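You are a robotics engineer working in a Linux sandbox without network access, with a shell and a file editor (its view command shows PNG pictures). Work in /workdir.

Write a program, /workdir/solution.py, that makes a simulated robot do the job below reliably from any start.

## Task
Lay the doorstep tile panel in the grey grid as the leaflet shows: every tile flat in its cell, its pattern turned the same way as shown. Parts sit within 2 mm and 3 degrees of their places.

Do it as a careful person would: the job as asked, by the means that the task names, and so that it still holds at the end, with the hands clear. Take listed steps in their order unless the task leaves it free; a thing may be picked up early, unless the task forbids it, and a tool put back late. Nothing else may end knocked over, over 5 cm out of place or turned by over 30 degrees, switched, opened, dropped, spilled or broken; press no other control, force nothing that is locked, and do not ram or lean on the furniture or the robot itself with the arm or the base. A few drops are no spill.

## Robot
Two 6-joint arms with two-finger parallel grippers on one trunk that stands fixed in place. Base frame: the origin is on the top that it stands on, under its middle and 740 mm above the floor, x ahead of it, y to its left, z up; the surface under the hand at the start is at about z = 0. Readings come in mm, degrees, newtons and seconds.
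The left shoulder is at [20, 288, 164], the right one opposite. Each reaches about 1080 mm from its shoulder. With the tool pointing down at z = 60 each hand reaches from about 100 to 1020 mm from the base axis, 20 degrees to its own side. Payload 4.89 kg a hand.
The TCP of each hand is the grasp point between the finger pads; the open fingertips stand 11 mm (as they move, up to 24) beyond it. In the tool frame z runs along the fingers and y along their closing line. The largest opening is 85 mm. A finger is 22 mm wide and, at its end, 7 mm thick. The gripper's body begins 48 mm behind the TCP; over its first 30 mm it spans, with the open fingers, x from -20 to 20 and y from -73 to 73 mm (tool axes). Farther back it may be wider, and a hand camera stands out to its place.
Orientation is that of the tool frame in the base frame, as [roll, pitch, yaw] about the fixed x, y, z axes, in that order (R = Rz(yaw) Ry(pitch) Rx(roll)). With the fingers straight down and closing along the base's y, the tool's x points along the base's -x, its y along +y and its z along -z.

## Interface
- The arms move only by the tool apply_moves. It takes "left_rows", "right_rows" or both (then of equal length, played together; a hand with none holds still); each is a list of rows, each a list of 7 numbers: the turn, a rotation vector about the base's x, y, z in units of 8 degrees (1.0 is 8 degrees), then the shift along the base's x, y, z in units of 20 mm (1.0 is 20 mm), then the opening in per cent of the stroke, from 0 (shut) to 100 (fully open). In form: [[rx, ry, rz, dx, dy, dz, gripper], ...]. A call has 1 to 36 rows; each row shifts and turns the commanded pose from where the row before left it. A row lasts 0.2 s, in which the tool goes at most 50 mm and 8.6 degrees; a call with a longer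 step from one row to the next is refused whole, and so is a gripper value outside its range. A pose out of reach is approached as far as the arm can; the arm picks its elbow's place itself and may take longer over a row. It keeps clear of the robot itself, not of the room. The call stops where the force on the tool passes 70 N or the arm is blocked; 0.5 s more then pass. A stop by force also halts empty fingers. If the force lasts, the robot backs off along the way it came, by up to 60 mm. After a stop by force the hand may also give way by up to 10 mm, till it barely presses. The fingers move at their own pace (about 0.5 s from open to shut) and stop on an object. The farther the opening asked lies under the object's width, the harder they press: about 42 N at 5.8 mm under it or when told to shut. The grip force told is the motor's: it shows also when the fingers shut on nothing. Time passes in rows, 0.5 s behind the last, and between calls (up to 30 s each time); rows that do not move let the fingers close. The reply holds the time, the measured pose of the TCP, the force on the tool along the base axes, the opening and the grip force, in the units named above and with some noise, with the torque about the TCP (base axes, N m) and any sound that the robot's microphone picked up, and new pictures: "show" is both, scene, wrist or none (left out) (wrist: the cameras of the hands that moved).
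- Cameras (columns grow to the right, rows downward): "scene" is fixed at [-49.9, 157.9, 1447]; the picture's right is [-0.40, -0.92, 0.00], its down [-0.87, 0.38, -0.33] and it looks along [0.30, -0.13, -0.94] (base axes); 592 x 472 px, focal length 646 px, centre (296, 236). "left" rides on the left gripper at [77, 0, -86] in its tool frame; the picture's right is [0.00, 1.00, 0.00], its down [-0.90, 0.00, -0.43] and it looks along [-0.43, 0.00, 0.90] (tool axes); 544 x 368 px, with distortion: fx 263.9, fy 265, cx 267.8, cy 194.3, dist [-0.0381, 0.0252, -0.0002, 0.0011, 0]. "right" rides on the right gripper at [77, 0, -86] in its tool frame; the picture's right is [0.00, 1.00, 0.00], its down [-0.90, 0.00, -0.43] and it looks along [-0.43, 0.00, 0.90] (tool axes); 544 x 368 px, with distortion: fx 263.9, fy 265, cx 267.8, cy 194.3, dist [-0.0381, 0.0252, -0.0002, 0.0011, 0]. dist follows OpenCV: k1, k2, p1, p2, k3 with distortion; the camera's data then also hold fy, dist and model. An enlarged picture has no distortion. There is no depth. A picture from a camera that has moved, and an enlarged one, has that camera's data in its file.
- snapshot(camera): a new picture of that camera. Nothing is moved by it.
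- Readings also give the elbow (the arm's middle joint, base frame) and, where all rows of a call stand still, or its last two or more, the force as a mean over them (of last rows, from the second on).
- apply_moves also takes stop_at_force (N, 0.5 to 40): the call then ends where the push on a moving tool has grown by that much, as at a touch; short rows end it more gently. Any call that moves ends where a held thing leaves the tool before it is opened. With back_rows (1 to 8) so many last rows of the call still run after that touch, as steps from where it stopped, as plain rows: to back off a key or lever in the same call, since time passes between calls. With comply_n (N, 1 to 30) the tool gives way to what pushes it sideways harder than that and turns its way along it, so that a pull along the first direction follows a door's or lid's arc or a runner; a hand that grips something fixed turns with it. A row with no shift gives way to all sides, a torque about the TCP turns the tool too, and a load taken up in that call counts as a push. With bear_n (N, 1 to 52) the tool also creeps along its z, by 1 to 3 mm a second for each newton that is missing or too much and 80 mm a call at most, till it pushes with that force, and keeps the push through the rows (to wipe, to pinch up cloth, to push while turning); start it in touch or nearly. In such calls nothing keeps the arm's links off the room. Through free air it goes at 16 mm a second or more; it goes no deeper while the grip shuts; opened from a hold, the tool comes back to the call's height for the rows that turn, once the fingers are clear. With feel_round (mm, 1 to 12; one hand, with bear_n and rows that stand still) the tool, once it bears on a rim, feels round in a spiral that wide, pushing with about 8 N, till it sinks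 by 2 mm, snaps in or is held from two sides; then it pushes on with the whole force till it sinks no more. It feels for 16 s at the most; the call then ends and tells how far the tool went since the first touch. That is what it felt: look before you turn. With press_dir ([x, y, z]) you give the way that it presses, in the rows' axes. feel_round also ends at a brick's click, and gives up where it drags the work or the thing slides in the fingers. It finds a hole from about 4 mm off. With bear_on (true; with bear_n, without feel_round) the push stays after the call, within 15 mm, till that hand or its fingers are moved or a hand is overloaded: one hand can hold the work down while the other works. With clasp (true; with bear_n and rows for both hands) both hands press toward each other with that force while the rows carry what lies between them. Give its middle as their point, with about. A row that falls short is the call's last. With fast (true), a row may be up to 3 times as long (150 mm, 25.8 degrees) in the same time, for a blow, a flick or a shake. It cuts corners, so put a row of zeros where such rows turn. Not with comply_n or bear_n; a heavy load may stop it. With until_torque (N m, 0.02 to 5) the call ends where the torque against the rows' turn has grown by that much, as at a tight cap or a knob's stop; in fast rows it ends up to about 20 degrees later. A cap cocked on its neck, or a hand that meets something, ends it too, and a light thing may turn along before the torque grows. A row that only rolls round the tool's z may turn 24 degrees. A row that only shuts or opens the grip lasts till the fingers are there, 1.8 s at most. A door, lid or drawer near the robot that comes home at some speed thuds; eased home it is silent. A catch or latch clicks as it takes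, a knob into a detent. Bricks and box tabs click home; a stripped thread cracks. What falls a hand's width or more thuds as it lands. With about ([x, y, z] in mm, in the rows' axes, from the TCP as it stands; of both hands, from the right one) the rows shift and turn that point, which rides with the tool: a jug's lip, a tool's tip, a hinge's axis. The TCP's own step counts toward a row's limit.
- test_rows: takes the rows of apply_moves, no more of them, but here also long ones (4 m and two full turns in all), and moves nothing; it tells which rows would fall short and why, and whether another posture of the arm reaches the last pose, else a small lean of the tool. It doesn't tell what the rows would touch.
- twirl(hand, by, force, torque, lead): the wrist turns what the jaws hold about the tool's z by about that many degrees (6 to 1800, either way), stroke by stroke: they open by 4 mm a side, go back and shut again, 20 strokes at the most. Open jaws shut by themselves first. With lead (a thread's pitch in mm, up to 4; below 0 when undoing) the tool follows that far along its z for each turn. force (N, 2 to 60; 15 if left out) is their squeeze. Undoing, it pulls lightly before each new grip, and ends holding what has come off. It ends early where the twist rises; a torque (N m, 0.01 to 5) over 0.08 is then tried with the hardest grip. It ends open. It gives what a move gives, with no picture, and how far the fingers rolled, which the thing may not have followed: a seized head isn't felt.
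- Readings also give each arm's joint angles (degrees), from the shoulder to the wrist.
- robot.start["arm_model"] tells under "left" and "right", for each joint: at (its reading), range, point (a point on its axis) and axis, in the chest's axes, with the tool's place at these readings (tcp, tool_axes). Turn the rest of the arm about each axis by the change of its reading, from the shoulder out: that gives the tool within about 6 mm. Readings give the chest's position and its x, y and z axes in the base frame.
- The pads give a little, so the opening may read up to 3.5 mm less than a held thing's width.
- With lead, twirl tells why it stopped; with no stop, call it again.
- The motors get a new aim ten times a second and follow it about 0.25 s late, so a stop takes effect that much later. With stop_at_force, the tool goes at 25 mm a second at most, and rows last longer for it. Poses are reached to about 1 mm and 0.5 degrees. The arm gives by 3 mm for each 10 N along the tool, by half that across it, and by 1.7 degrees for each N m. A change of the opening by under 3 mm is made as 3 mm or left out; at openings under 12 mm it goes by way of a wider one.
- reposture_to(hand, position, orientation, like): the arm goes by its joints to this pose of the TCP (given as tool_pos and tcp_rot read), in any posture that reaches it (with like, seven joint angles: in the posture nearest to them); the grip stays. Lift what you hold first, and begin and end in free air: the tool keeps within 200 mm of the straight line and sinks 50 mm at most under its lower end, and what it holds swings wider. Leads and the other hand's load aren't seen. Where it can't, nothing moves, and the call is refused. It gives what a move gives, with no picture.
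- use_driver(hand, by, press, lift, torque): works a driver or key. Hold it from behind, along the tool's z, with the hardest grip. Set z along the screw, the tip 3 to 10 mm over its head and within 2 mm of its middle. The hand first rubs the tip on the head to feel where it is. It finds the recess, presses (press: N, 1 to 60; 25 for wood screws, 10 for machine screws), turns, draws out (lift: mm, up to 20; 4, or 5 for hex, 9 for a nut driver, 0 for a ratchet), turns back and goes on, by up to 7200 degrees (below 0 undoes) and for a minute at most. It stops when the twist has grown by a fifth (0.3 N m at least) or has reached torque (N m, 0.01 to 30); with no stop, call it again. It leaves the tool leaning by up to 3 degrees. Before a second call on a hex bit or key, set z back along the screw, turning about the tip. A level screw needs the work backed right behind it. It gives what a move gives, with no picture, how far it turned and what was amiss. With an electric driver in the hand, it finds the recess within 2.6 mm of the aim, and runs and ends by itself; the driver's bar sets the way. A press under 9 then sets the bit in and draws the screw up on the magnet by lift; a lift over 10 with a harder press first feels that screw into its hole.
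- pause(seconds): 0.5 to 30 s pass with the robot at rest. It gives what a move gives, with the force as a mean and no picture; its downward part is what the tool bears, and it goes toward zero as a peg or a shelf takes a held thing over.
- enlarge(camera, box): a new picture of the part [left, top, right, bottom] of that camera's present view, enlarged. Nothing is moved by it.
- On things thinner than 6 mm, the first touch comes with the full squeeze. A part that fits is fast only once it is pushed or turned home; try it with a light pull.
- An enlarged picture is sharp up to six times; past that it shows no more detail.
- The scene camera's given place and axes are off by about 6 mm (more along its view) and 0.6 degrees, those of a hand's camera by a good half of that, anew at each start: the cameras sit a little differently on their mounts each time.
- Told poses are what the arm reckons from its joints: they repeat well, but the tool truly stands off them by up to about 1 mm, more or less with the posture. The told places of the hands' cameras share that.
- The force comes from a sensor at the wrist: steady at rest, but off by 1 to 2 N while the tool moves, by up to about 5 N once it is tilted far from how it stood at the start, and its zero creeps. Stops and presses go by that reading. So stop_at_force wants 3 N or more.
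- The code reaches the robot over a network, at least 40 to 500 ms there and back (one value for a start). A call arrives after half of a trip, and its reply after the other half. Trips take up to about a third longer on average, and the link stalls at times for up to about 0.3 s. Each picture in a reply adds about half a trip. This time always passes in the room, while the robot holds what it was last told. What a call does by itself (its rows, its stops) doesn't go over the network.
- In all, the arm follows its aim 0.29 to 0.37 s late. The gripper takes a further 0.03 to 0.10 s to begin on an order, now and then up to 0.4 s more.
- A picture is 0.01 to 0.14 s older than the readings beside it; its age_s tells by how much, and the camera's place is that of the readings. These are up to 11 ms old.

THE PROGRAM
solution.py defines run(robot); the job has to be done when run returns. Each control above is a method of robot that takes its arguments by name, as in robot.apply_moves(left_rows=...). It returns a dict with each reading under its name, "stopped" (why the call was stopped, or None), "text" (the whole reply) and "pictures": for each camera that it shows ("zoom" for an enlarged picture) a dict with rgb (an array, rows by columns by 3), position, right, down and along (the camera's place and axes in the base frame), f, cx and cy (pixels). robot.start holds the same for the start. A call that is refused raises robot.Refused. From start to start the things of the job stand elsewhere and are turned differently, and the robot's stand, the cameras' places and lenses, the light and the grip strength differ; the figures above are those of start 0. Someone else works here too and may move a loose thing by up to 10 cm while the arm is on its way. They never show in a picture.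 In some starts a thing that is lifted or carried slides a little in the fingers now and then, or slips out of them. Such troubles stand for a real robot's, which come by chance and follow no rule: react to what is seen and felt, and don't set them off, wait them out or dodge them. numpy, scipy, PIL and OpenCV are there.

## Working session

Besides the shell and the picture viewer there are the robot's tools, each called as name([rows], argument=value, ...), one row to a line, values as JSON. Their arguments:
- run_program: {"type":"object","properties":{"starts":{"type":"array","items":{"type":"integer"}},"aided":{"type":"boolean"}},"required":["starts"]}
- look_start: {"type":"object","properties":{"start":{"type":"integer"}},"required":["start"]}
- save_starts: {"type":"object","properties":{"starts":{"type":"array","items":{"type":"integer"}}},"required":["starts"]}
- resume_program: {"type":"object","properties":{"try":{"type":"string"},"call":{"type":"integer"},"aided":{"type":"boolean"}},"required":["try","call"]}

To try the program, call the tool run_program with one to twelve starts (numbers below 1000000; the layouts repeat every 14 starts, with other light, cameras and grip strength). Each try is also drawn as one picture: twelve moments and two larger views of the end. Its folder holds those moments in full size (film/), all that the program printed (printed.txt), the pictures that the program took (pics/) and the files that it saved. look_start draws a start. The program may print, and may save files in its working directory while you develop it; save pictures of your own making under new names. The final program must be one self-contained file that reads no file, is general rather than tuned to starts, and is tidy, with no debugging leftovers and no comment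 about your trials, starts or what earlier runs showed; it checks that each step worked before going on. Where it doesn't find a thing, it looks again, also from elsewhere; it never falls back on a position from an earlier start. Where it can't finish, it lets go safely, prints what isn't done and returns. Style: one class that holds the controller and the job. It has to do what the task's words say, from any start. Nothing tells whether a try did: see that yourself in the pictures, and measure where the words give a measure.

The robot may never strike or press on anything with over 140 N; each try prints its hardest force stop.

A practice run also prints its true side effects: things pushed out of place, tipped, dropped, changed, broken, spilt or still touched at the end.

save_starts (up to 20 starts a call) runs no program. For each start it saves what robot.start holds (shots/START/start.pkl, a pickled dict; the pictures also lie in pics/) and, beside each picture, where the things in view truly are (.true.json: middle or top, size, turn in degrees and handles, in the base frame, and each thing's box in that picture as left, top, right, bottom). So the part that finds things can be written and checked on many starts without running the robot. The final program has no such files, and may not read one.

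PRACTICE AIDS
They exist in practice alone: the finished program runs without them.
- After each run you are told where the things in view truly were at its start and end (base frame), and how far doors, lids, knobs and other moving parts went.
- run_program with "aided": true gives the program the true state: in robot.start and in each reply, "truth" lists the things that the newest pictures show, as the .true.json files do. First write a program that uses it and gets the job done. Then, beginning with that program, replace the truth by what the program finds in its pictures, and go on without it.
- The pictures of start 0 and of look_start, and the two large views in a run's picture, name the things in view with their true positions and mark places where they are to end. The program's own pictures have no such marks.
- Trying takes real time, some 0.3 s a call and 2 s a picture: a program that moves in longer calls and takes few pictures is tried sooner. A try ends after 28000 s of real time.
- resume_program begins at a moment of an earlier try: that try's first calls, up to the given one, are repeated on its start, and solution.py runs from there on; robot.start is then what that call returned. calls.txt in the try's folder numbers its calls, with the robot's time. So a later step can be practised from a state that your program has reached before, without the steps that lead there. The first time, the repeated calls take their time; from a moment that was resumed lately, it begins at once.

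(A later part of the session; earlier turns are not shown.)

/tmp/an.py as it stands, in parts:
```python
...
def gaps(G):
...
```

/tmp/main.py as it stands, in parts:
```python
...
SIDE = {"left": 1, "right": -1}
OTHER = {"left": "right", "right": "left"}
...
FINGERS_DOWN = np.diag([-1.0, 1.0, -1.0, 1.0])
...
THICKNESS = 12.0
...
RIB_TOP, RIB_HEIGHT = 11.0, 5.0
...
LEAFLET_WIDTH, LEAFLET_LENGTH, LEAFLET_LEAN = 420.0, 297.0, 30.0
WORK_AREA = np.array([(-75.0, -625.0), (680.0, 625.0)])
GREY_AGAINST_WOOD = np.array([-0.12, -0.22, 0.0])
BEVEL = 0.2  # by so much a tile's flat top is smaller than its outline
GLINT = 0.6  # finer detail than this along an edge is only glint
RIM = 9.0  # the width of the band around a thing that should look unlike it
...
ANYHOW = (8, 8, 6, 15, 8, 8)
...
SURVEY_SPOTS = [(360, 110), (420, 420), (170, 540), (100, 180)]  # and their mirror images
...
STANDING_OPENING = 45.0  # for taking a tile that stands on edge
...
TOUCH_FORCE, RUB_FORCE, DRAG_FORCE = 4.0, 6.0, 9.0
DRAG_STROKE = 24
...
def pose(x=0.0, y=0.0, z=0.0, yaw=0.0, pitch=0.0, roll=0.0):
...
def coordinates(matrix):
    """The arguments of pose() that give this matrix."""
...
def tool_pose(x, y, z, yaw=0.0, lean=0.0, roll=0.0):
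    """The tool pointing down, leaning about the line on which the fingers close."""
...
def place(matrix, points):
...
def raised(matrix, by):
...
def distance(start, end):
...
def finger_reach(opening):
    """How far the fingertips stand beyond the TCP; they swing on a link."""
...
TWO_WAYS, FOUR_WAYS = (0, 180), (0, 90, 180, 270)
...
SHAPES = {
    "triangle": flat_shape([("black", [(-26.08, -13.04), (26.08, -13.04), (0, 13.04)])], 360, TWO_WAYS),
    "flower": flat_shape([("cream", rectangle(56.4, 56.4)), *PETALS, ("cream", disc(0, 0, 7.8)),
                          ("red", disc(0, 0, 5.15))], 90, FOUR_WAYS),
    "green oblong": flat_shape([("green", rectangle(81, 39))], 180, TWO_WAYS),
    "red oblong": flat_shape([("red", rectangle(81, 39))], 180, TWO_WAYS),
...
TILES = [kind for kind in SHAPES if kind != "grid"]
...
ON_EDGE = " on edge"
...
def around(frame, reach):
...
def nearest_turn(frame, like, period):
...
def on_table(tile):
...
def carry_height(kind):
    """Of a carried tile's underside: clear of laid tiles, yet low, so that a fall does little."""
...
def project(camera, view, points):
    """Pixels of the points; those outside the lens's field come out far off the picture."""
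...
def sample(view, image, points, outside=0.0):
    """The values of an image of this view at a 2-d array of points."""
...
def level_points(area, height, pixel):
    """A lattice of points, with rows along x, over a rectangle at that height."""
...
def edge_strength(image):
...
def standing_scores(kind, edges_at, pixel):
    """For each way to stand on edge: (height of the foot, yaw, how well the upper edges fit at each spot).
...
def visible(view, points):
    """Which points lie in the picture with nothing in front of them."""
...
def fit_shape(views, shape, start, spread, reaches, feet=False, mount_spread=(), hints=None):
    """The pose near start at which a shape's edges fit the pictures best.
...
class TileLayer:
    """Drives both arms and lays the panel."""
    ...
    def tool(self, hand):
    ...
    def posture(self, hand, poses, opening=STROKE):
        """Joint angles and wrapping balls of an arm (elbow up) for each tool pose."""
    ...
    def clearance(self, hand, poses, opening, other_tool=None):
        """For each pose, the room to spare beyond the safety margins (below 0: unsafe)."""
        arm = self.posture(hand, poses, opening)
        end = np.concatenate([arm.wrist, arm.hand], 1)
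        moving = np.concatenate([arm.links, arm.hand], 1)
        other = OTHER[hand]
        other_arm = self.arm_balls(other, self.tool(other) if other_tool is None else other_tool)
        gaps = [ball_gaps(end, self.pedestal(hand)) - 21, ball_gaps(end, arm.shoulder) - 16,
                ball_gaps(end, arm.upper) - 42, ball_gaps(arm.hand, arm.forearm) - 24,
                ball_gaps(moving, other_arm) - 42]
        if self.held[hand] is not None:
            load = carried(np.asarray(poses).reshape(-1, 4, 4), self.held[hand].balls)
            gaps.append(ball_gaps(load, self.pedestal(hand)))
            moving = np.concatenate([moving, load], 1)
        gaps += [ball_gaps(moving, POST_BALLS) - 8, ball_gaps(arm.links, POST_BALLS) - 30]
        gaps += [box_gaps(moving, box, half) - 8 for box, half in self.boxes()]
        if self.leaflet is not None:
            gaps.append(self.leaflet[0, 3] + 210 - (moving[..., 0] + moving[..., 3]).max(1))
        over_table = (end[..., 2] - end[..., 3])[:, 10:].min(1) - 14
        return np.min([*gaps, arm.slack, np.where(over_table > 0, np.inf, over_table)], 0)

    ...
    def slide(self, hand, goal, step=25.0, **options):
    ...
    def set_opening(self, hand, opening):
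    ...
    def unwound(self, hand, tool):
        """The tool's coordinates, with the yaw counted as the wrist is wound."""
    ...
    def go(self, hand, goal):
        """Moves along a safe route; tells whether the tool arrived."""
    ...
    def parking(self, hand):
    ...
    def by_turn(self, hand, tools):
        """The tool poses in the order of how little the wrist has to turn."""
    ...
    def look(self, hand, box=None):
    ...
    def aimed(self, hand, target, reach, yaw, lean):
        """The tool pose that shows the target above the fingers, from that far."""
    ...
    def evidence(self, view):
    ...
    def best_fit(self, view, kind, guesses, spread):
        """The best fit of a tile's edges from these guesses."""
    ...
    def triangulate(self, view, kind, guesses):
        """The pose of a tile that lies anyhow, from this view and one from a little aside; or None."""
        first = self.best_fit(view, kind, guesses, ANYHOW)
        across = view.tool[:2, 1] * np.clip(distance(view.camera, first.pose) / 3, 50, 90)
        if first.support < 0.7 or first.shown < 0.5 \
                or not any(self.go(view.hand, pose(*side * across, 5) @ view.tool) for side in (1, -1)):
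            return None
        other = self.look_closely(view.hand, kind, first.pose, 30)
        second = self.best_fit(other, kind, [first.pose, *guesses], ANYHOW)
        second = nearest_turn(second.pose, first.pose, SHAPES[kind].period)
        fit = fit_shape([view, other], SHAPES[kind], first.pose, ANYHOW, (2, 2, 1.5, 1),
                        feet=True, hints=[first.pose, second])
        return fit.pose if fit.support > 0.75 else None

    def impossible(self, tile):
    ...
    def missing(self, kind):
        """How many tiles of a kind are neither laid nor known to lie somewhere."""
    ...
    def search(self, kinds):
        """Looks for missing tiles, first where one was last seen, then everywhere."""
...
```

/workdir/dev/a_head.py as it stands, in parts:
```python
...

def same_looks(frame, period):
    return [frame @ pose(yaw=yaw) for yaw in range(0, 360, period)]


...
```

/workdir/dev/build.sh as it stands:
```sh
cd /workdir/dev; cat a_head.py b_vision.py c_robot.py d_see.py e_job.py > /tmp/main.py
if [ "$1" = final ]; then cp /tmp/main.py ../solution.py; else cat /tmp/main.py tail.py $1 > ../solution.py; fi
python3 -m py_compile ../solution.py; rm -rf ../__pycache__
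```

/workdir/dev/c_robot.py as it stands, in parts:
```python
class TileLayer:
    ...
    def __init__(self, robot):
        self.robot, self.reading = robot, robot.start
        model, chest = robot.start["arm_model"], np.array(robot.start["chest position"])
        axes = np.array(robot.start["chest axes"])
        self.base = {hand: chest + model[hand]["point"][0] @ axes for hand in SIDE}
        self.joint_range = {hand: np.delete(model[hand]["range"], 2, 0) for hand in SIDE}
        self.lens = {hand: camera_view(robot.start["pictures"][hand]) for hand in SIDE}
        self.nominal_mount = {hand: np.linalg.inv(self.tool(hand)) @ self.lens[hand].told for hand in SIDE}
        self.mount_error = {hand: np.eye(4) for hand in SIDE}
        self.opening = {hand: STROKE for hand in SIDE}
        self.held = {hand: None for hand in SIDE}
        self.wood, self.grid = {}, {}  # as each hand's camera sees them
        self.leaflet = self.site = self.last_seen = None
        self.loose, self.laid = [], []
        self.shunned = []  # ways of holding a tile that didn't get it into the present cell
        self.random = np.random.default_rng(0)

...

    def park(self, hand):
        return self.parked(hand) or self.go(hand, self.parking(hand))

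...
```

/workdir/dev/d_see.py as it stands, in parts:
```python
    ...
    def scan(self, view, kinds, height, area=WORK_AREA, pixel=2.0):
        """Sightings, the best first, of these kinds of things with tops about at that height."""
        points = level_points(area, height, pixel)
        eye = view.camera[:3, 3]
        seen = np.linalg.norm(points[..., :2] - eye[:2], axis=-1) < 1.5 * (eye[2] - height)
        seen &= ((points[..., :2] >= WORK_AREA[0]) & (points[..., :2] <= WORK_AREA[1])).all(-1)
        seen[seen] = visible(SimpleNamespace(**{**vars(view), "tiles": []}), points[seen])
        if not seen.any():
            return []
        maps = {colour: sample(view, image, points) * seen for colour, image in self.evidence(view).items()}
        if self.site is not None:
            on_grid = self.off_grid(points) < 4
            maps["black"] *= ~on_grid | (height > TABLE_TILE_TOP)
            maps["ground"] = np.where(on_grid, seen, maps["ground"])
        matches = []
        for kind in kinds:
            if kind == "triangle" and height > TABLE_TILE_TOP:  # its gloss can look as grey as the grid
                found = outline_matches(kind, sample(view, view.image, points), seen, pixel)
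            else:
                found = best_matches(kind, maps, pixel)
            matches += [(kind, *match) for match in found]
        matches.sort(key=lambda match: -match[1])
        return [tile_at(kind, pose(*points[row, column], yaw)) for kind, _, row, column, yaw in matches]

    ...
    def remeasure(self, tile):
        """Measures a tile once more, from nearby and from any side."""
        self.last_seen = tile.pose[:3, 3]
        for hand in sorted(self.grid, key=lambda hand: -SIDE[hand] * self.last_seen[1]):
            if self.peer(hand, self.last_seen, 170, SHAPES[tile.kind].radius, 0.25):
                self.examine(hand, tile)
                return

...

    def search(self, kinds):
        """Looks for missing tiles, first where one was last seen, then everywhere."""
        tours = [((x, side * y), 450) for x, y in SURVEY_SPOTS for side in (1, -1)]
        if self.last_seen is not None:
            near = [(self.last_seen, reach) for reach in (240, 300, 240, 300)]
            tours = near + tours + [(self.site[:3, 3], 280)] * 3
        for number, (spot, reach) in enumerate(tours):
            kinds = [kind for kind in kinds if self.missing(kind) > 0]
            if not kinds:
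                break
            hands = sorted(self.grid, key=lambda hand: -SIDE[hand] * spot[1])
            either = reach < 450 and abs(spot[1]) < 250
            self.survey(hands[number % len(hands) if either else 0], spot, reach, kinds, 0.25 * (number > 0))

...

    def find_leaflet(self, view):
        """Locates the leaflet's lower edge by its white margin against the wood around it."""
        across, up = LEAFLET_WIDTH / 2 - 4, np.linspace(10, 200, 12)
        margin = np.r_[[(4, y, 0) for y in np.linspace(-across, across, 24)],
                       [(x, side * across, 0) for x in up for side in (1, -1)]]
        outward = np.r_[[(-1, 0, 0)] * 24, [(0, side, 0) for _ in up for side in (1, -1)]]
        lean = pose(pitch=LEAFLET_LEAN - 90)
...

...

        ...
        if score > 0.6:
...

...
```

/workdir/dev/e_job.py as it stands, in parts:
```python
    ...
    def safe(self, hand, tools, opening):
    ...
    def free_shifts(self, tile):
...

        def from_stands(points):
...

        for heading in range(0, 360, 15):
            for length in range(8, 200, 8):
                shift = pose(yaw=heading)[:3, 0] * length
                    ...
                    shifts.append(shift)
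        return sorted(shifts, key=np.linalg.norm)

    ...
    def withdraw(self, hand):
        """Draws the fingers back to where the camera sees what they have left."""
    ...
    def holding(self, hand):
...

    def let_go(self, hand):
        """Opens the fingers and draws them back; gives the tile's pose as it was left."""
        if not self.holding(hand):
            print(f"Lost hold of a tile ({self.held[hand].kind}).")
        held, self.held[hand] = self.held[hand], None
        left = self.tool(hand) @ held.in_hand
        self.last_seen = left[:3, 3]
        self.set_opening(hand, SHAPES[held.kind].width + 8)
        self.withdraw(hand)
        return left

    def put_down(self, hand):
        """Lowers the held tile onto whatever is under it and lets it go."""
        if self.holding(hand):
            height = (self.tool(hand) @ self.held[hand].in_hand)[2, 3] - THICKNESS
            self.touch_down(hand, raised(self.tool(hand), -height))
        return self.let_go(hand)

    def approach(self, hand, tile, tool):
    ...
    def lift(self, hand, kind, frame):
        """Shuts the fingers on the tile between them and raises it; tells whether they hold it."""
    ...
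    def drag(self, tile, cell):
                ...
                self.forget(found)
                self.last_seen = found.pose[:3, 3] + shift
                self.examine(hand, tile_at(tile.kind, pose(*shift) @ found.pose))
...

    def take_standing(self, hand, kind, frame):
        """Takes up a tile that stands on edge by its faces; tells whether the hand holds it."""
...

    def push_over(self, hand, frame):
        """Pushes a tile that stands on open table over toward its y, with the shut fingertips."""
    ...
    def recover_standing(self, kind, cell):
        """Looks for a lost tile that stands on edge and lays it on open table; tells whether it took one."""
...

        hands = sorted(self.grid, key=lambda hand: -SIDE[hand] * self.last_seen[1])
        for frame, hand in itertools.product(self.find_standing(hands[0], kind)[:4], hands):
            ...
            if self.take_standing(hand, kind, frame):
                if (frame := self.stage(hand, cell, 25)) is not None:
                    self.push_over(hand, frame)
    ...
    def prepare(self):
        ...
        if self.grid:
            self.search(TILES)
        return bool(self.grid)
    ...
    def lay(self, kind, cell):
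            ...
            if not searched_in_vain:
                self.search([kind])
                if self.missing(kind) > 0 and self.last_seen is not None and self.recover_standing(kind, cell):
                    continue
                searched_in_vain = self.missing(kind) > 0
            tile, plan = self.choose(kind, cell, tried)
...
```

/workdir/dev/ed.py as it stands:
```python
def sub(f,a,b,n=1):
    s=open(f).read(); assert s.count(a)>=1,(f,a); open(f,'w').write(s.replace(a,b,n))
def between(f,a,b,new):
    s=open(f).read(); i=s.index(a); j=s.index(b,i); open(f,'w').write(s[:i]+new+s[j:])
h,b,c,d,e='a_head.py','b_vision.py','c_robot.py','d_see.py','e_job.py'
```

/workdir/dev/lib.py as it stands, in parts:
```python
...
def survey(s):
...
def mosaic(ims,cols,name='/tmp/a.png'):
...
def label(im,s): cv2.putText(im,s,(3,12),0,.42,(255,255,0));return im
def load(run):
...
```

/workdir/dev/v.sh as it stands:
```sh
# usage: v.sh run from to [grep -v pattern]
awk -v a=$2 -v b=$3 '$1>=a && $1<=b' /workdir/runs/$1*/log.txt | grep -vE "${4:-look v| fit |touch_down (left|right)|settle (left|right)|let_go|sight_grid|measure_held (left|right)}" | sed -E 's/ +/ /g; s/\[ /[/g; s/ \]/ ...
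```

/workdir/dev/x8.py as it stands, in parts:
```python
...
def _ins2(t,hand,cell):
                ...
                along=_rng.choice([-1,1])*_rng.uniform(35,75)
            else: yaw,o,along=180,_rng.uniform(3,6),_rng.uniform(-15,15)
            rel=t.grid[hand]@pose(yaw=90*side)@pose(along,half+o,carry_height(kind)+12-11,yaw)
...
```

View /tmp/a.png

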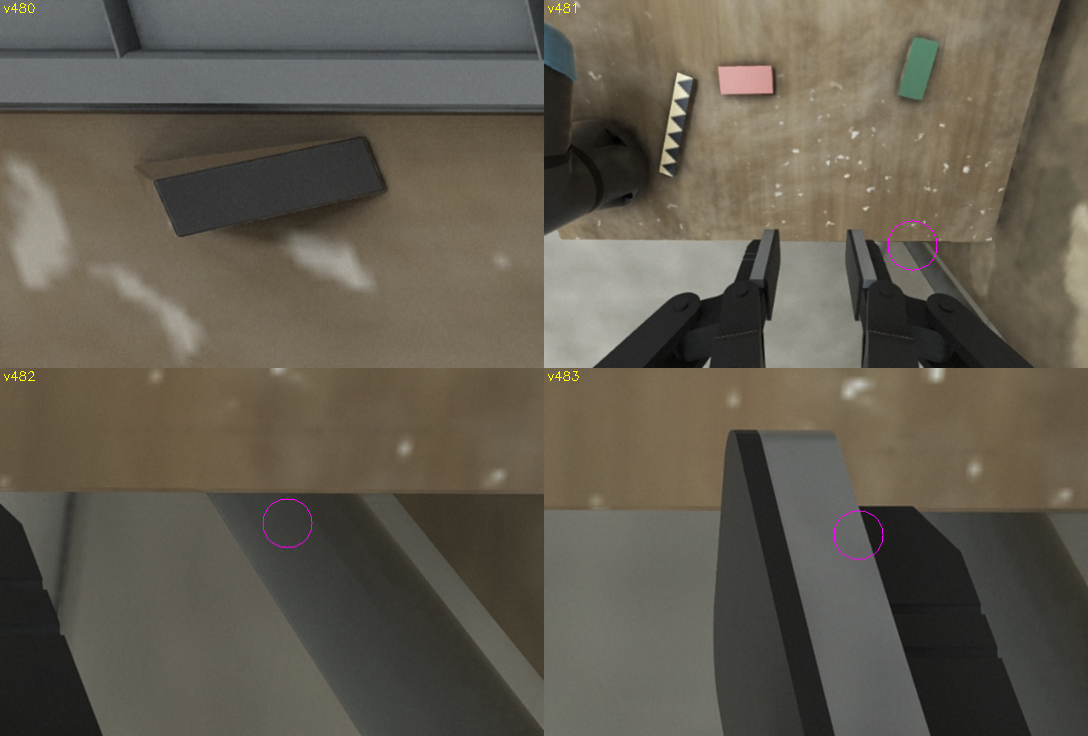

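```bash
cd /workdir/dev; python3 - <<'E'
exec(open('lib.py').read())
V,F,S=load('032_start41')
v=V[481];print(S['leaflet'][:3,3],coordinates(S['leaflet']))
P=level_points([(300,-700),(900,-100)],0,2).reshape(-1,3);px=project(v.camera,v,P)
for q in [(456,238),(514,5),(20,238)]:
    print(q,P[np.linalg.norm(px-q,axis=1).argmin()])
class R: start=pickle.load(open('/workdir/shots/13/start.pkl','rb'))
t=TileLayer(R);t.base=S['base'];t.leaflet=S['leaflet']
for c in [(620.7,-591.4,129.1,-59.2,17.5),(663.5,-685.4,114.3,-29.2,-10.3),(620,-579.3,133.8,-59.5,19.8),(595.2,-637.2,194.8,124.9,-19.9)]:
    a=t.posture('right',tool_pose(*c),40);m=np.concatenate([a.links,a.hand],1)[0]
    i=(m[:,0]+m[:,3]).argmax();j=(m[:,1]-m[:,3]).argmin()
    print(c,'xmax',(m[:,0]+m[:,3]).max().round(),m[i].round(),'ymin',(m[:,1]-m[:,3]).min().round(),m[j].round())
E
python3 - <<'E'
import cv2,numpy as np
ims=[cv2.imread(f'/workdir/shots/{s}/pics/000_scene.png') for s in (13,7,0,2)]
cv2.imwrite('/tmp/a.png',np.vstack([np.hstack(ims[:2]),np.hstack(ims[2:])]))
E
```

```text
[537.  56.   0.] [537.  56.   0.   0. -60.   0.]
(456, 238) [ 784 -558    0]
(514, 5) [ 766 -182    0]
(20, 238) [ 300 -532    0]
(620.7, -591.4, 129.1, -59.2, 17.5) xmax 704.0 [ 662. -660.  382.   42.] ymin -767.0 [ 497. -724.  387.   43.]
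(663.5, -685.4, 114.3, -29.2, -10.3) xmax 713.0 [ 688. -699.  216.   25.] ymin -769.0 [ 460. -726.  335.   43.]
(620, -579.3, 133.8, -59.5, 19.8) xmax 708.0 [ 666. -657.  383.   42.] ymin -765.0 [ 502. -722.  392.   43.]
(595.2, -637.2, 194.8, 124.9, -19.9) xmax 689.0 [ 647. -711.  444.   42.] ymin -806.0 [ 477. -763.  455.   43.]
```

View /tmp/a.png

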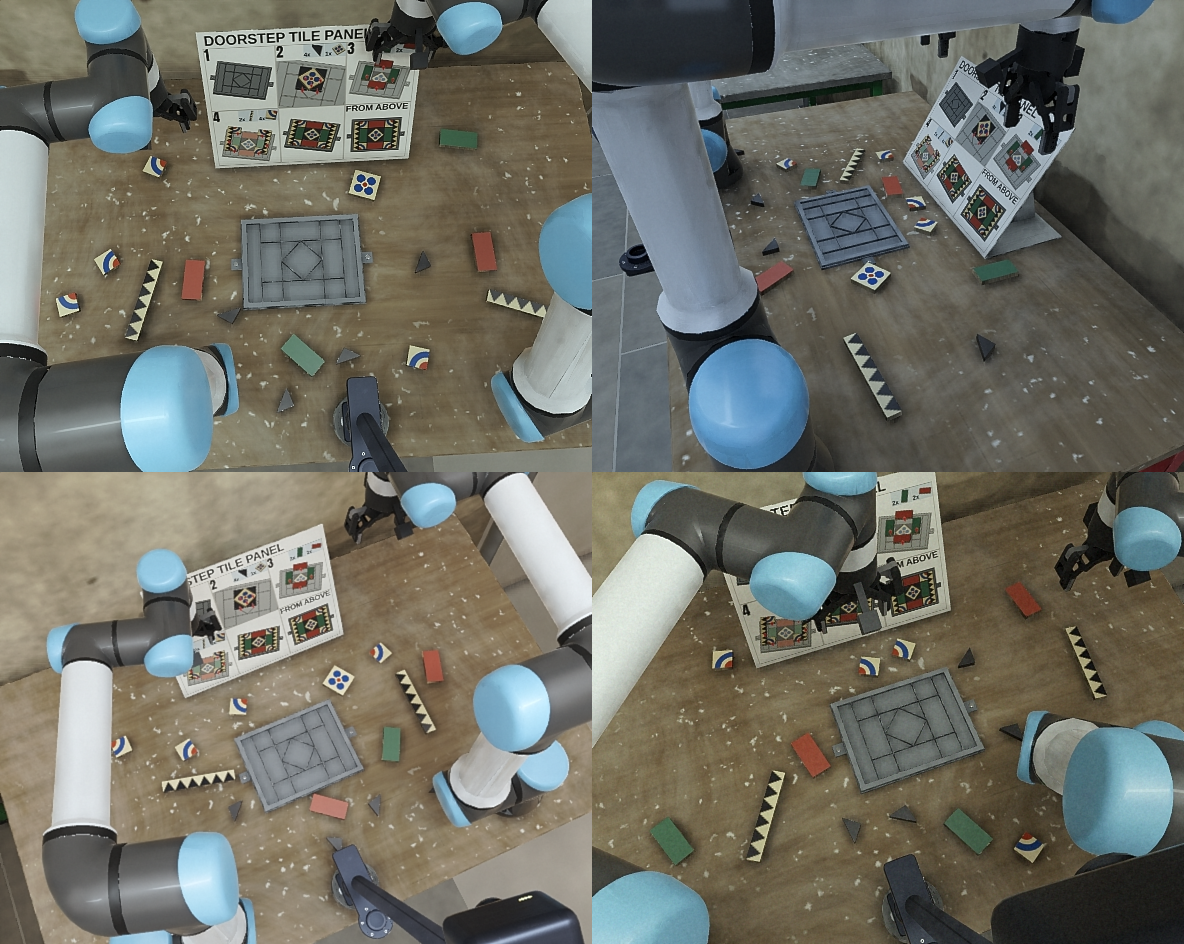

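```bash
cd /workdir; python3 - <<'E'
import json,glob,numpy as np
for s in range(14):
    P={}
    for f in glob.glob(f'shots/{s}/pics/*.true.json')+glob.glob(f'runs/008_start{s}/pics/*.true.json'):
        d=json.load(open(f))
        T=d['things'] if isinstance(d,dict) else d
        for x in T:
            if x['name']=='leaflet': L=x['centre']
            elif x['centre'][0]>400 and abs(x['centre'][1])>330: P[tuple(x['centre'][:2])]=x['name'][:6]
    print(s,L,P)
E
cd dev; python3 - <<'E'
exec(open('lib.py').read())
for s in range(14):
    t,V,T=survey(s)
    print(s,t.leaflet[:2,3],[(x['name'][:6],x['centre'][:2]) for x in T if x['centre'][0]>400 and abs(x['centre'][1])>330])
E
```

```text
0 [653.0, -28.0, 133.0] {(502.0, 360.0): 'blue f'}
1 [628.0, -69.0, 133.0] {}
2 [636.0, -84.0, 133.0] {(509.0, -446.0): 'red ob'}
3 [570.0, 28.0, 133.0] {(461.0, 384.0): 'blue f'}
4 [626.0, -42.0, 133.0] {(472.0, -504.0): 'blue f'}
5 [643.0, 23.0, 133.0] {}
6 [648.0, -116.0, 133.0] {(407.0, -384.0): 'black ', (512.0, -405.0): 'red ob'}
7 [636.0, 87.0, 133.0] {(502.0, 339.0): 'blue f'}
8 [637.0, 55.0, 133.0] {(474.0, 466.0): 'blue f'}
9 [588.0, 13.0, 133.0] {}
10 [640.0, 36.0, 133.0] {(409.0, -470.0): 'sawtoo'}
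11 [645.0, -12.0, 133.0] {(524.0, 420.0): 'red ob'}
12 [593.0, 51.0, 133.0] {}
13 [634.0, 55.0, 133.0] {(546.0, 395.0): 'blue f'}Traceback (most recent call last):
  File "<stdin>", line 3, in <module>
  File "<string>", line 7, in survey
IndexError: list index out of range
```

```bash
cd /workdir/dev; mkdir -p keep/c; cp ?_*.py keep/c/; python3 - <<'E'
exec(open('ed.py').read())
sub(h,"WORK_AREA = np.array([(-75.0, -625.0), (680.0, 625.0)])\n","""WORK_AREA = np.array([(-75.0, -625.0), (680.0, 625.0)])
TO_WALL = 210.0  # the free space behind the leaflet's lower edge
TO_WALL_ASIDE, TABLE_END = 70.0, 590.0  # beyond the table's ends, things may lean on the wall
""")
sub(c,"""            gaps.append(self.leaflet[0, 3] + 210 - (moving[..., 0] + moving[..., 3]).max(1))
""","""            x, y, z, radius = np.moveaxis(moving, -1, 0)
            depth = np.where((abs(y) + radius > TABLE_END) & (z < 450), TO_WALL_ASIDE, TO_WALL)
            gaps.append((self.leaflet[0, 3] + depth - x - radius).min(1))
""")
sub(d,"""        second = self.best_fit(other, kind, [first.pose, *guesses], ANYHOW)
        second = nearest_turn(second.pose, first.pose, SHAPES[kind].period)
        fit = fit_shape([view, other], SHAPES[kind], first.pose, ANYHOW, (2, 2, 1.5, 1),
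                        feet=True, hints=[first.pose, second])
        return fit.pose if fit.support > 0.75 else None
""","""        second = self.best_fit(other, kind, [first.pose, *guesses], ANYHOW)
        hints = [first.pose, nearest_turn(second.pose, first.pose, SHAPES[kind].period)]
        fit = fit_shape([view, other], SHAPES[kind], first.pose, ANYHOW, (2, 2, 1.5, 1), feet=True, hints=hints)
        return fit.pose if fit.support > 0.75 and second.shown > 0.3 else None
""")
E
ls -d ../runs/02[78]_* | tr '\n' ' '; python3 - <<'E'
exec(open('lib.py').read())
import re
for s in range(14):
    run=[r for r in sorted(glob.glob('/workdir/runs/02[78]_start*')) if int(r.split('start')[1])%14==s][0]
    V,F,S=pickle.load(open(run+'/out.pkl','rb'))
    class R: start=pickle.load(open(f'/workdir/shots/{s}/start.pkl','rb'))
    t=TileLayer(R);t.base=S['base'];t.leaflet=S['leaflet']
    bad=0;tot=0;worst=[]
    for v in V:
        o=OTHER[v.hand]
        TO_WALL_ASIDE=70.;a=t.clearance(v.hand,v.tool,40,t.parking(o))[0]
        TO_WALL_ASIDE=210.;b=t.clearance(v.hand,v.tool,40,t.parking(o))[0]
        if a<0<=b: worst.append((coordinates(v.tool@FINGERS_DOWN)[:5].round().astype(int).tolist(),round(a)))
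    TO_WALL_ASIDE=70.
    print(s,t.leaflet[0,3],[round(t.clearance(h,t.parking(h),85,t.parking(OTHER[h]))[0]) for h in SIDE],len(V),len(worst),worst[:1],worst[-1:])
E
```

```text
../runs/027_start80 ../runs/027_start81 ../runs/027_start82 ../runs/027_start83 ../runs/027_start84 ../runs/027_start85 ../runs/027_start86 ../runs/027_start87 ../runs/027_start88 ../runs/027_start89 ../runs/027_start90 ../runs/027_start91 ../runs/028_start100 ../runs/028_start101 ../runs/028_start102 ../runs/028_start108 ../runs/028_start92 ../runs/028_start93 ../runs/028_start94 ../runs/028_start95 ../runs/028_start96 ../runs/028_start97 ../runs/028_start98 ../runs/028_start99 0 561.0 [69, 69] 175 0 [] []
1 539.0 [69, 69] 174 0 [] []
2 545.0 [69, 69] 254 0 [] []
3 472.0 [44, 44] 181 0 [] []
4 536.0 [69, 69] 167 0 [] []
5 549.0 [69, 69] 182 0 [] []
6 554.0 [69, 69] 177 0 [] []
7 545.0 [69, 69] 194 0 [] []
8 541.0 [69, 69] 172 0 [] []
9 499.0 [69, 69] 184 0 [] []
10 541.0 [69, 69] 314 0 [] []
11 554.0 [69, 69] 171 0 [] []
12 499.0 [69, 69] 167 0 [] []
13 542.0 [69, 69] 192 0 [] []
```

```bash
cd /workdir/dev; sh v.sh 032_start41 1222 1300 | grep -vE "survey|examine (left|right)|ROUTE|remeasure" | head -50; python3 - <<'E'
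exec(open('lib.py').read())
V,F,S=load('032_start41')
calls={int(l.split('look v')[1]):int(l.split()[0]) for l in open('/workdir/runs/032_start41/log.txt') if 'look v' in l}
ids=[i for i in calls if 1040<=calls[i]<=1300]
ims=[];last=None
for i in ids:
    v=V[i];T=[x for x in v.truth or [] if 'triangle' in x['name'] and np.hypot(x['centre'][0]-435,x['centre'][1]-61)<40]
    if T and (len(ims)<4 and i%3==0 or (T[0]['centre'],T[0]['tilt'])!=last):
        last=(T[0]['centre'],T[0]['tilt']);print(i,calls[i],T[0]['centre'],T[0]['yaw'],T[0]['tilt'])
        ims.append(label(cv2.resize(v.image.astype(np.uint8),(408,276)),f'v{i}'))
mosaic(ims[:6],3)
E
```

```text
1222 1809.3 = examine {triangle [427.8 59.9 18.4 98.4 -0.4 28]} [479.8 12 85.8 -90.1 20 -0.3] 
1222 1809.3 = drag None 
1222 1809.3 pick {triangle [427.8 59.9 18.4 98.4 -0.4 28]} [31.2 31.2 7 -45 0 0.] {hand=left way=[left, 180, 15] tool=[433.4 62 29.3 -88.7 13.6 -28.9] room=29.8 direct=Fa
1226 1811.9 GO FAILED left [518.2 57.3 90.7 -88.5 13.6 -28.4] [465.5 49.2 85.7 -88.5 13.6 -28.4] None [-12.4]
1229 1814.2 = examine {triangle [428 60.2 16.8 98.5 0.3 31]} [412.2 41.2 89.7 -88.5 13.6 -28.4] 
1229 1814.2 = pick None [412.2 41.2 89.7 -88.5 13.6 -28.4] 
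1229 1814.2 drag {triangle [428 60.2 16.8 98.5 0.3 31]} [31.2 31.2 7 -45 0 0.]
1235 1825.5 = examine {triangle [427 59.7 16.5 98.5 0.2 27.5]} [441.2 131.6 85.2 29.8 20.1 -0.3] 
1235 1825.5 = drag None 
1235 1825.5 drag {triangle [427 59.7 16.5 98.5 0.2 27.5]} [31.2 31.2 7 -45 0 0.]
1241 1835.7 = examine {triangle [427.6 59.5 16 98.5 0.5 29.3]} [483.2 52.9 100 -89.7 -9.9 0.1] 
1241 1835.7 = drag None 
1241 1835.7 drag {triangle [427.6 59.5 16 98.5 0.5 29.3]} [31.2 31.2 7 -45 0 0.]
1247 1844.9 = examine None [449.7 -7 85 -120.2 19.7 -0.1] 
1247 1844.9 = drag None 
1251 1849.6 = examine None [378.8 59.5 134.1 180 20.2 -0.1] 
1260 1868.8 = examine None [430.5 153.5 199 30.1 19.9 0.1] 
1261 1868.8 = examine None [430.5 153.5 199 30.1 19.9 0.1] 
1265 1873 = examine {triangle [429 57.7 12 98.7 0 0.]} [385.6 231.6 204.2 30.1 19.9 0.1] 
1269 1875.8 = examine None [340.3 309 209.2 30.1 20 0.1] 
1269 1875.8 drag {triangle [429 57.7 12 98.7 0 0.]} [31.2 31.2 7 -45 0 0.]
1278 1889.7 = examine {triangle [427.3 60 16.3 98.6 -0.5 28.8]} [402.7 112.7 106 30.3 -0.3 0.3] 
1278 1889.7 rub left [433.3 58.3 36.1 30 0 0.] [23.1 6.2 0.] 9
1282 1895.2 = touch_down 19.4 [434.5 58.7 43.6 30.2 0.2 -0.] 
1285 1903.5 = rub -0.3 [457 65.1 87.6 30.2 0.2 -0.] 
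1286 1903.5 = examine None [457 65.1 87.6 30.2 0.2 -0.] 
1286 1903.5 = drag None 
1290 1906.7 = examine None [498.9 65.6 134.8 -0.1 19.9 0.2] 
1296 1918 = examine None [494.3 40.5 194.8 -29.9 20 0.] 
1297 1918 = examine None [494.3 40.5 194.8 -29.9 20 0.] 
393 1042 [435.0, 61.0, 6.0] 139.0 30
396 1050 [435.0, 61.0, 6.0] 139.0 30
399 1059 [435.0, 61.0, 6.0] 139.0 30
402 1069 [435.0, 61.0, 6.0] 139.0 30
456 1286 [431.0, 61.0, 1.0] 97.0 90
```

View /tmp/a.png

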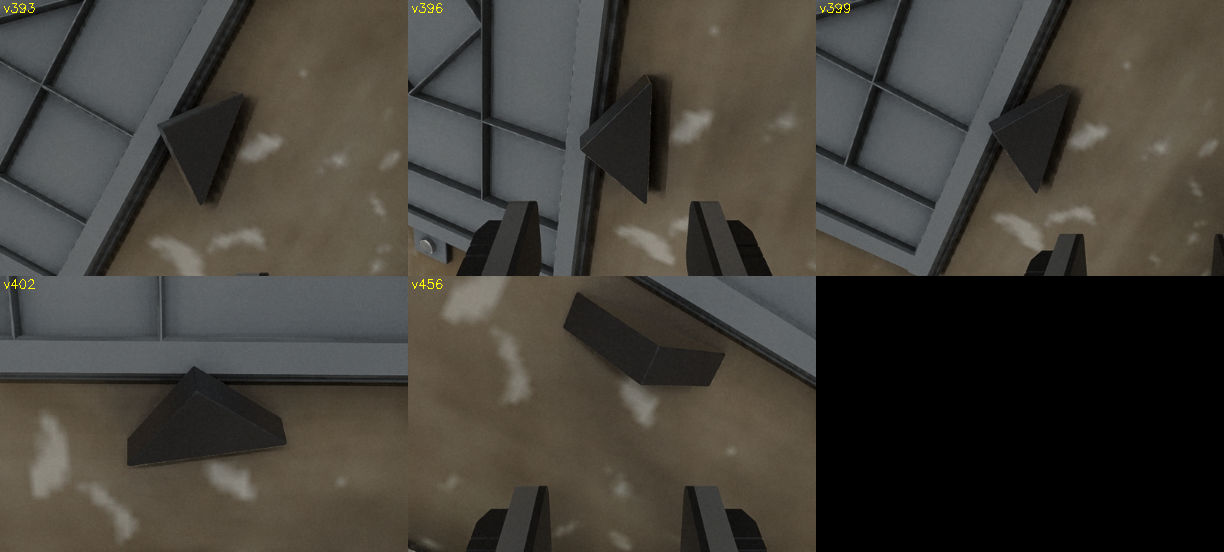

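```bash
cd /workdir/dev; python3 - <<'E'
exec(open('ed.py').read())
sub(c,"""        self.loose, self.laid = [], []
""","""        self.loose, self.laid = [], []
        self.left_at = {}  # for each kind of tile, where the fingers last left one
""")
sub(c,"""    def park(self, hand):""","""    def by_side(self, point):
        \"\"\"The calibrated hands, first the one on whose side the point lies.\"\"\"
        return sorted(self.grid, key=lambda hand: -SIDE[hand] * point[1])

    def park(self, hand):""")
sub(d,"for hand in sorted(self.grid, key=lambda hand: -SIDE[hand] * self.last_seen[1]):","for hand in self.by_side(self.last_seen):")
between(d,"    def search(self, kinds):","    def find_leaflet",'''    def search(self, kinds, tours):
        """Surveys each (spot, reach) in turn till no tile of these kinds is missing."""
        for number, (spot, reach) in enumerate(tours):
            kinds = [kind for kind in kinds if self.missing(kind) > 0]
            if not kinds:
                break
            hands, either = self.by_side(spot), reach < 450 and abs(spot[1]) < 250
            self.survey(hands[number % len(hands) if either else 0], spot, reach, kinds, 0.25 * (number > 0))

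    def search_nearby(self, kinds):
        if self.last_seen is not None:
            self.search(kinds, [(self.last_seen, reach) for reach in (240, 300, 240, 300)])

    def search_everywhere(self, kinds):
        table = [((x, side * y), 450) for x, y in SURVEY_SPOTS for side in (1, -1)]
        self.search(kinds, table + [(self.site[:3, 3], 280)] * 3)

    def find_standing(self, kind, pixel=1.6):
        """Where a tile seems to stand on edge near where one was last left, the likeliest place first."""
        spot = np.r_[self.left_at[kind][:2], THICKNESS]
        hand = self.by_side(spot)[0]
        self.park(OTHER[hand])
        yaws = np.arange(0, 360, 45) + self.random.uniform(0, 45)
        tools = sorted((self.aimed(hand, spot, 300, yaw, -20) for yaw in yaws),
                       key=lambda tool: self.unwound(hand, tool)[3])
        views = [self.look(hand) for tool in tools if self.go(hand, tool)]
        table = level_points(around(pose(*spot), 180), 0, pixel)
        relief, seen = self.relief(table, 2), [visible(view, table + (0, 0, 20)) for view in views]

        def from_all_sides(images, heights):
            points = table + np.multiply.outer(heights, (0, 0, 1))
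            values = [shown * sample(view, image, points) for view, image, shown in zip(views, images, seen)]
            return sum(values) / np.maximum(sum(seen), max(0.85 * len(views), 4))

        edges = [edge_strength(view.image) for view in views]
        edges_at = functools.cache(lambda height: from_all_sides(edges, height) * (height > relief + 2))
        dark = from_all_sides([self.evidence(view)["dark"] for view in views], relief / 2 + THICKNESS)
        likely = (relief <= RIB_TOP) * in_work_area(table) * (dark if kind == "triangle" else 1)
        sightings, found = [], []
        for foot, yaw, scores in standing_scores(kind, edges_at, pixel):
            x, y, _ = table.reshape(-1, 3)[np.argmax(scores * likely)]
            sightings.append((np.max(scores * likely), x, y, foot + THICKNESS, yaw))
        for score, *values in sorted(sightings, reverse=True):
            if score > 0.12 and all(distance(pose(*values), other) > 25 for other in found):
                found.append(pose(*values))
        return found

''')
sub(d,"""        seen &= ((points[..., :2] >= WORK_AREA[0]) & (points[..., :2] <= WORK_AREA[1])).all(-1)
""","""        seen &= in_work_area(points)
""")
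sub(h,"def same_looks(frame, period):","""def in_work_area(points):
    return ((points[..., :2] >= WORK_AREA[0]) & (points[..., :2] <= WORK_AREA[1])).all(-1)


def same_looks(frame, period):""")
between(e,"    def let_go(self, hand):","    def put_down",'''    def open_up(self, hand):
        """Opens the fingers and draws them back; gives the pose of the tile that they were to hold."""
        held, self.held[hand] = self.held[hand], None
        frame = self.tool(hand) @ held.in_hand
        self.last_seen = frame[:3, 3]
        self.set_opening(hand, SHAPES[held.kind].width + 8)
        self.withdraw(hand)
        return frame

    def let_go(self, hand):
        """Ends a hold, also one that was lost; gives the tile's pose as it was left."""
        kind = self.held[hand].kind.removesuffix(ON_EDGE)
        if not self.holding(hand):
            print(f"Lost hold of a tile ({kind}).")
        frame = self.open_up(hand)
        self.left_at[kind] = frame[:3, 3]
        return frame

''')
sub(e,"""        if self.holding(hand):
            lowest = place(frame, shape.corners)[:, 2].min() - THICKNESS
            self.slide(hand, raised(self.tool(hand), max(carry_height(kind) - lowest, 15)), 7)
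        if not self.holding(hand):
""","""        if not self.holding(hand):
            self.open_up(hand)
            return False
        lowest = place(frame, shape.corners)[:, 2].min() - THICKNESS
        self.slide(hand, raised(self.tool(hand), max(carry_height(kind) - lowest, 15)), 7)
        if not self.holding(hand):
""")
sub(e,"self.last_seen = found.pose[:3, 3] + shift","self.last_seen = self.left_at[tile.kind] = found.pose[:3, 3] + shift")
between(e,"    def take_standing(","    def push_over",'''    def take_standing(self, kind, frame):
        """Takes up a tile that stands on edge by its faces; gives the hand that holds it, or None."""
        under_jaws = place(frame, level_points([(-12, -32), (13, 33)], 0, 4))
        height = max(self.relief(under_jaws, 2).max(), frame[2, 3]) + 3 + finger_reach(THICKNESS)
        tools = [tool_pose(*frame[:2, 3], height, coordinates(frame)[3] + grip) for grip in TWO_WAYS]
        for hand in self.by_side(frame[:3, 3]):
            self.opening[hand] = STANDING_OPENING
            for tool in self.by_turn(hand, tools):
                if self.safe(hand, tool, STANDING_OPENING)[0] and self.park(OTHER[hand]) \\
                        and self.go(hand, raised(tool, 40)):
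                    if not self.slide(hand, tool, 3, stop_at_force=TOUCH_FORCE):
                        self.withdraw(hand)
                        return None
                    return hand if self.lift(hand, kind + ON_EDGE, frame) else None
        return None

''')
between(e,"        hands = sorted(self.grid, key=lambda hand: -SIDE[hand] * self.last_seen[1])","                if (frame := self.stage",'''        for frame in self.find_standing(kind)[:3] if kind in self.left_at else []:
            frame = max(same_looks(frame, 180), key=step_behind)  # its back is to the step that tipped it
            if hand := self.take_standing(kind, frame):
''')
sub(e,"            self.search(TILES)","            self.search_everywhere(TILES)")
sub(e,"""                self.search([kind])
                if self.missing(kind) > 0 and self.last_seen is not None and self.recover_standing(kind, cell):
                    continue
""","""                self.search_nearby([kind])
                if self.missing(kind) > 0 and self.recover_standing(kind, cell):
                    continue
                self.search_everywhere([kind])
""")
between(e,"        for heading in range(0, 360, 15):\n            for length","        return sorted(shifts",'''        def hemmed(points):
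            return np.count_nonzero(self.relief(points, 1, tile))

        leaning = 0 if on_table(tile) else hemmed(rim)
        for heading in range(0, 360, 15):
            for length in range(8, 200, 8):
                shift = pose(yaw=heading)[:3, 0] * length
                if hemmed(rim + shift) > leaning * (length < DRAG_STROKE) \\
                        or from_stands(rim + shift) < min(from_stands(rim), 90):
                    break
                if length % DRAG_STROKE == 0 and not self.relief(rim + shift, 5, tile).any():
                    shifts.append(shift)
''')
E
grep -n "self.search(" ?_*.py; sed -n '/def plan_drags/,/handling/p' e_job.py | head -5; for r in $(ls -d ../runs/020_* ../runs/024_* ../runs/027_* ../runs/028_* | xargs -n1 basename); do grep -l "Not laid" ../runs/$r/printed.txt 2>/dev/null; done; cat ../runs/02[0478]_*/printed.txt | sort | uniq -c
```

```text
d_see.py:151:            self.search(kinds, [(self.last_seen, reach) for reach in (240, 300, 240, 300)])
d_see.py:155:        self.search(kinds, table + [(self.site[:3, 3], 280)] * 3)
    def plan_drags(self, tile, cell):
        """Ways (hand, tool pose on the tile, shift) to drag a tile to where it can be grasped."""
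        middle = place(tile.pose, SHAPES[tile.kind].corners.mean(0))
        presses = []
        for lean, yaw, hand in itertools.product((*LEANS, 60), range(0, 360, 15), self.grid):
../runs/020_start65/printed.txt
../runs/024_start71/printed.txt
../runs/027_start80/printed.txt
../runs/028_start101/printed.txt
../runs/028_start98/printed.txt
     18 Lost hold of a tile (fan).
      3 Lost hold of a tile (flower).
     56 Lost hold of a tile (green oblong).
     29 Lost hold of a tile (red oblong).
     11 Lost hold of a tile (sawtooth).
     23 Lost hold of a tile (triangle).
      2 Not laid: flower, green oblong, green oblong, red oblong, red oblong, sawtooth, sawtooth, fan, fan, fan, fan
      1 Not laid: sawtooth, fan, fan, fan, fan
      2 Not laid: triangle, flower, green oblong, green oblong, red oblong, red oblong, sawtooth, sawtooth, fan, fan, fan, fan
```

```bash
cd /workdir/dev; for r in 020_start65 024_start71 027_start80; do python3 s.py $r | cut -c1-330; tail -1 ../runs/$r/printed.txt | cut -c1-60; done; python3 - <<'E'
exec(open('lib.py').read())
import os
for r in ('020_start65','024_start71','027_start80'):
    print(r,os.listdir('/workdir/runs/'+r))
E
```

```text
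020_start65 tri@124:psp!Ivvggpsp!0vpspr tri@251:ggpspr tri@297:g20 FAIL check@297 tri@318:g20 FAIL check@318 tri@339:g20 FAIL check@339 tri@360:g20 FAIL check@360
Not laid: triangle, flower, green oblong, green oblong, red 
Not laid: flower, green oblong, green oblong, red oblong, re
027_start80 tri@89:p!Ivpspr tri@191:pSr^r flo@269:ps!v15 FAIL check@358 m B m B tri@458:vpsp0vpspr tri@547:pIr flo@571:v15 FAIL check@642 flo@670:v15 FAIL check@743 m B tri@784:vvgRgRgRp0vvp0gRgRvp0vvgRv4p0p0v5gRvvp0p0p0vpspr flo@1124:v15 FAIL check@1197 flo@1224:v15 FAIL check@1297
Not laid: flower, green oblong, green oblong, red oblong, re
020_start65 ['log.txt', 'film', 'calls.txt', 'solution.py', 'printed.txt', 'pics', 'out.pkl', 'film.png']
024_start71 ['film', 'calls.txt', 'solution.py', 'printed.txt', 'pics', 'film.png']
027_start80 ['log.txt', 'film', 'calls.txt', 'solution.py', 'printed.txt', 'pics', 'out.pkl', 'film.png']Traceback (most recent call last):
  File "/workdir/dev/s.py", line 3, in <module>
    L=open(glob.glob(f'/workdir/runs/{run}*/log.txt')[0]).read().splitlines();out=[];cur=None
           ~~~~~~~~~~~~~~~~~~~~~~~~~~~~~~~~~~~~~~~~~~^^^
IndexError: list index out of range
```

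```bash
cd /workdir/dev; sh v.sh 027_start80 269 290 | head -24; ls ../runs/027_start80/film ../runs/024_start71/film; python3 - <<'E'
import cv2,numpy as np,glob
ims=[]
for r in ('027_start80','024_start71'):
    im=cv2.imread(f'/workdir/runs/{r}/film.png');print(im.shape)
    h=im.shape[0];ims.append(im[int(h*.55):])
im=np.vstack(ims);k=1300/im.shape[1]
cv2.imwrite('/tmp/a.png',cv2.resize(im,None,fx=k,fy=k,interpolation=cv2.INTER_AREA))
E
```

```text
 269 361.4 = rub 17.8 [290.1 19.1 106.4 45.1 0.4 0.1] 
 269 361.4 = press_home True [290.1 19.1 106.4 45.1 0.4 0.1] 
 269 361.4 = bed_in True [290.1 19.1 106.4 45.1 0.4 0.1] 
 269 361.4 = lay True 
 269 361.4 lay flower [0 0 7 45 0 0.]
 269 361.4 pick {flower [84.7 -181.3 12 52.4 0 0.]} [0 0 7 45 0 0.] {hand=left way=[left, 0, 30] tool=[84.8 -181.2 19.1 52.4 30 -0.] room=16 direct=False effort=3220.1}
 272 363.8 examine left {flower [84.7 -181.3 12 52.4 0 0.]}
 273 363.8 = examine {flower [84.8 -182.4 12 51.9 0 0.]} [104.6 -155.1 76.3 52.6 29.7 -0.] 
 275 368.3 = touch_down 0.1 [85.8 -182.8 19.2 51.5 29.8 -0.1] 
 281 378.7 = settle None [84.8 -182.6 24.1 52.2 30.1 0.3] 
 283 382 = pick {hand=left way=[left, 0, 30] tool=[84.9 -182.3 19.1 51.9 30 -0.] room=14.5 direct=False effort=2848.2} [84.6 -182.5 47.3 52.2 30.1 0.3] 
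 283 382 stage left [0 0 7 45 0 0.]
 285 382 STOP stopped in row 22 (left hand): the held thing left the tool; the commanded pose is now the measured one
 285 387.3 GO FAILED left [290 -220.1 47.6 52.2 30.1 0.3] [304.1 -107.5 47.4 52.2 19.4 0.3] stopped in row 22 (left hand): the held thing left the tool; the commanded pos
 287 390.8 = stage None [313.8 -95.7 109.8 52.2 19.3 0.3] 
 287 390.8 survey right [305.4 -105.6 35.5] 240 [flower] 0
../runs/024_start71/film:
00_0s.png
01_86s.png
02_177s.png
03_351s.png
04_668s.png
05_917s.png
06_1393s.png
07_1905s.png
08_2469s.png
09_2884s.png
10_3368s.png
11_3788s.png

../runs/027_start80/film:
00_0s.png
01_55s.png
02_112s.png
03_183s.png
04_287s.png
05_446s.png
06_620s.png
07_811s.png
08_1001s.png
09_1236s.png
10_1529s.png
11_1875s.png
(1000, 1280, 3)
(1000, 1280, 3)
```

View /tmp/a.png

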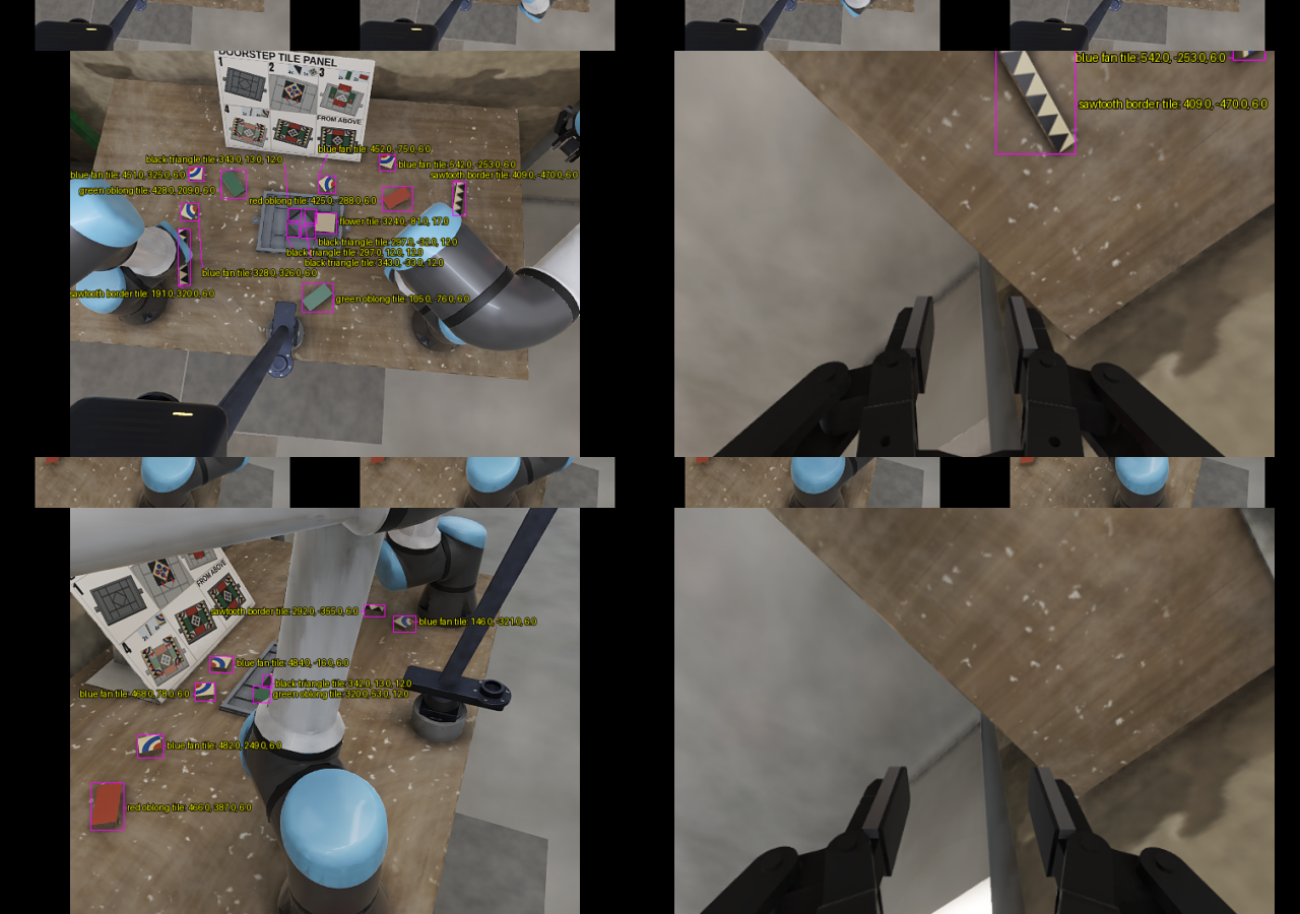

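```bash
cd /workdir/dev; cp x8.py x9.py; cat >> x9.py <<'E'
FRUITLESS_ROUNDS=2
_oc=TileLayer.open_cells
TileLayer.open_cells=lambda t:[x for x in _oc(t) if x[0] in('triangle','sawtooth')]
E
sed -i "s/else: yaw,o,along=180,_rng.uniform(3,6)/else: yaw,o,along=180,_rng.uniform(0,3)/" x9.py
sh build.sh x9.py; python3 /tmp/unused.py; awk 'length>115' ?_*.py
```

```text
unused ['__init__']
best_fit {'self'}
grasp_pose {'self'}
press_pose {'self'}
fields never read set()
```

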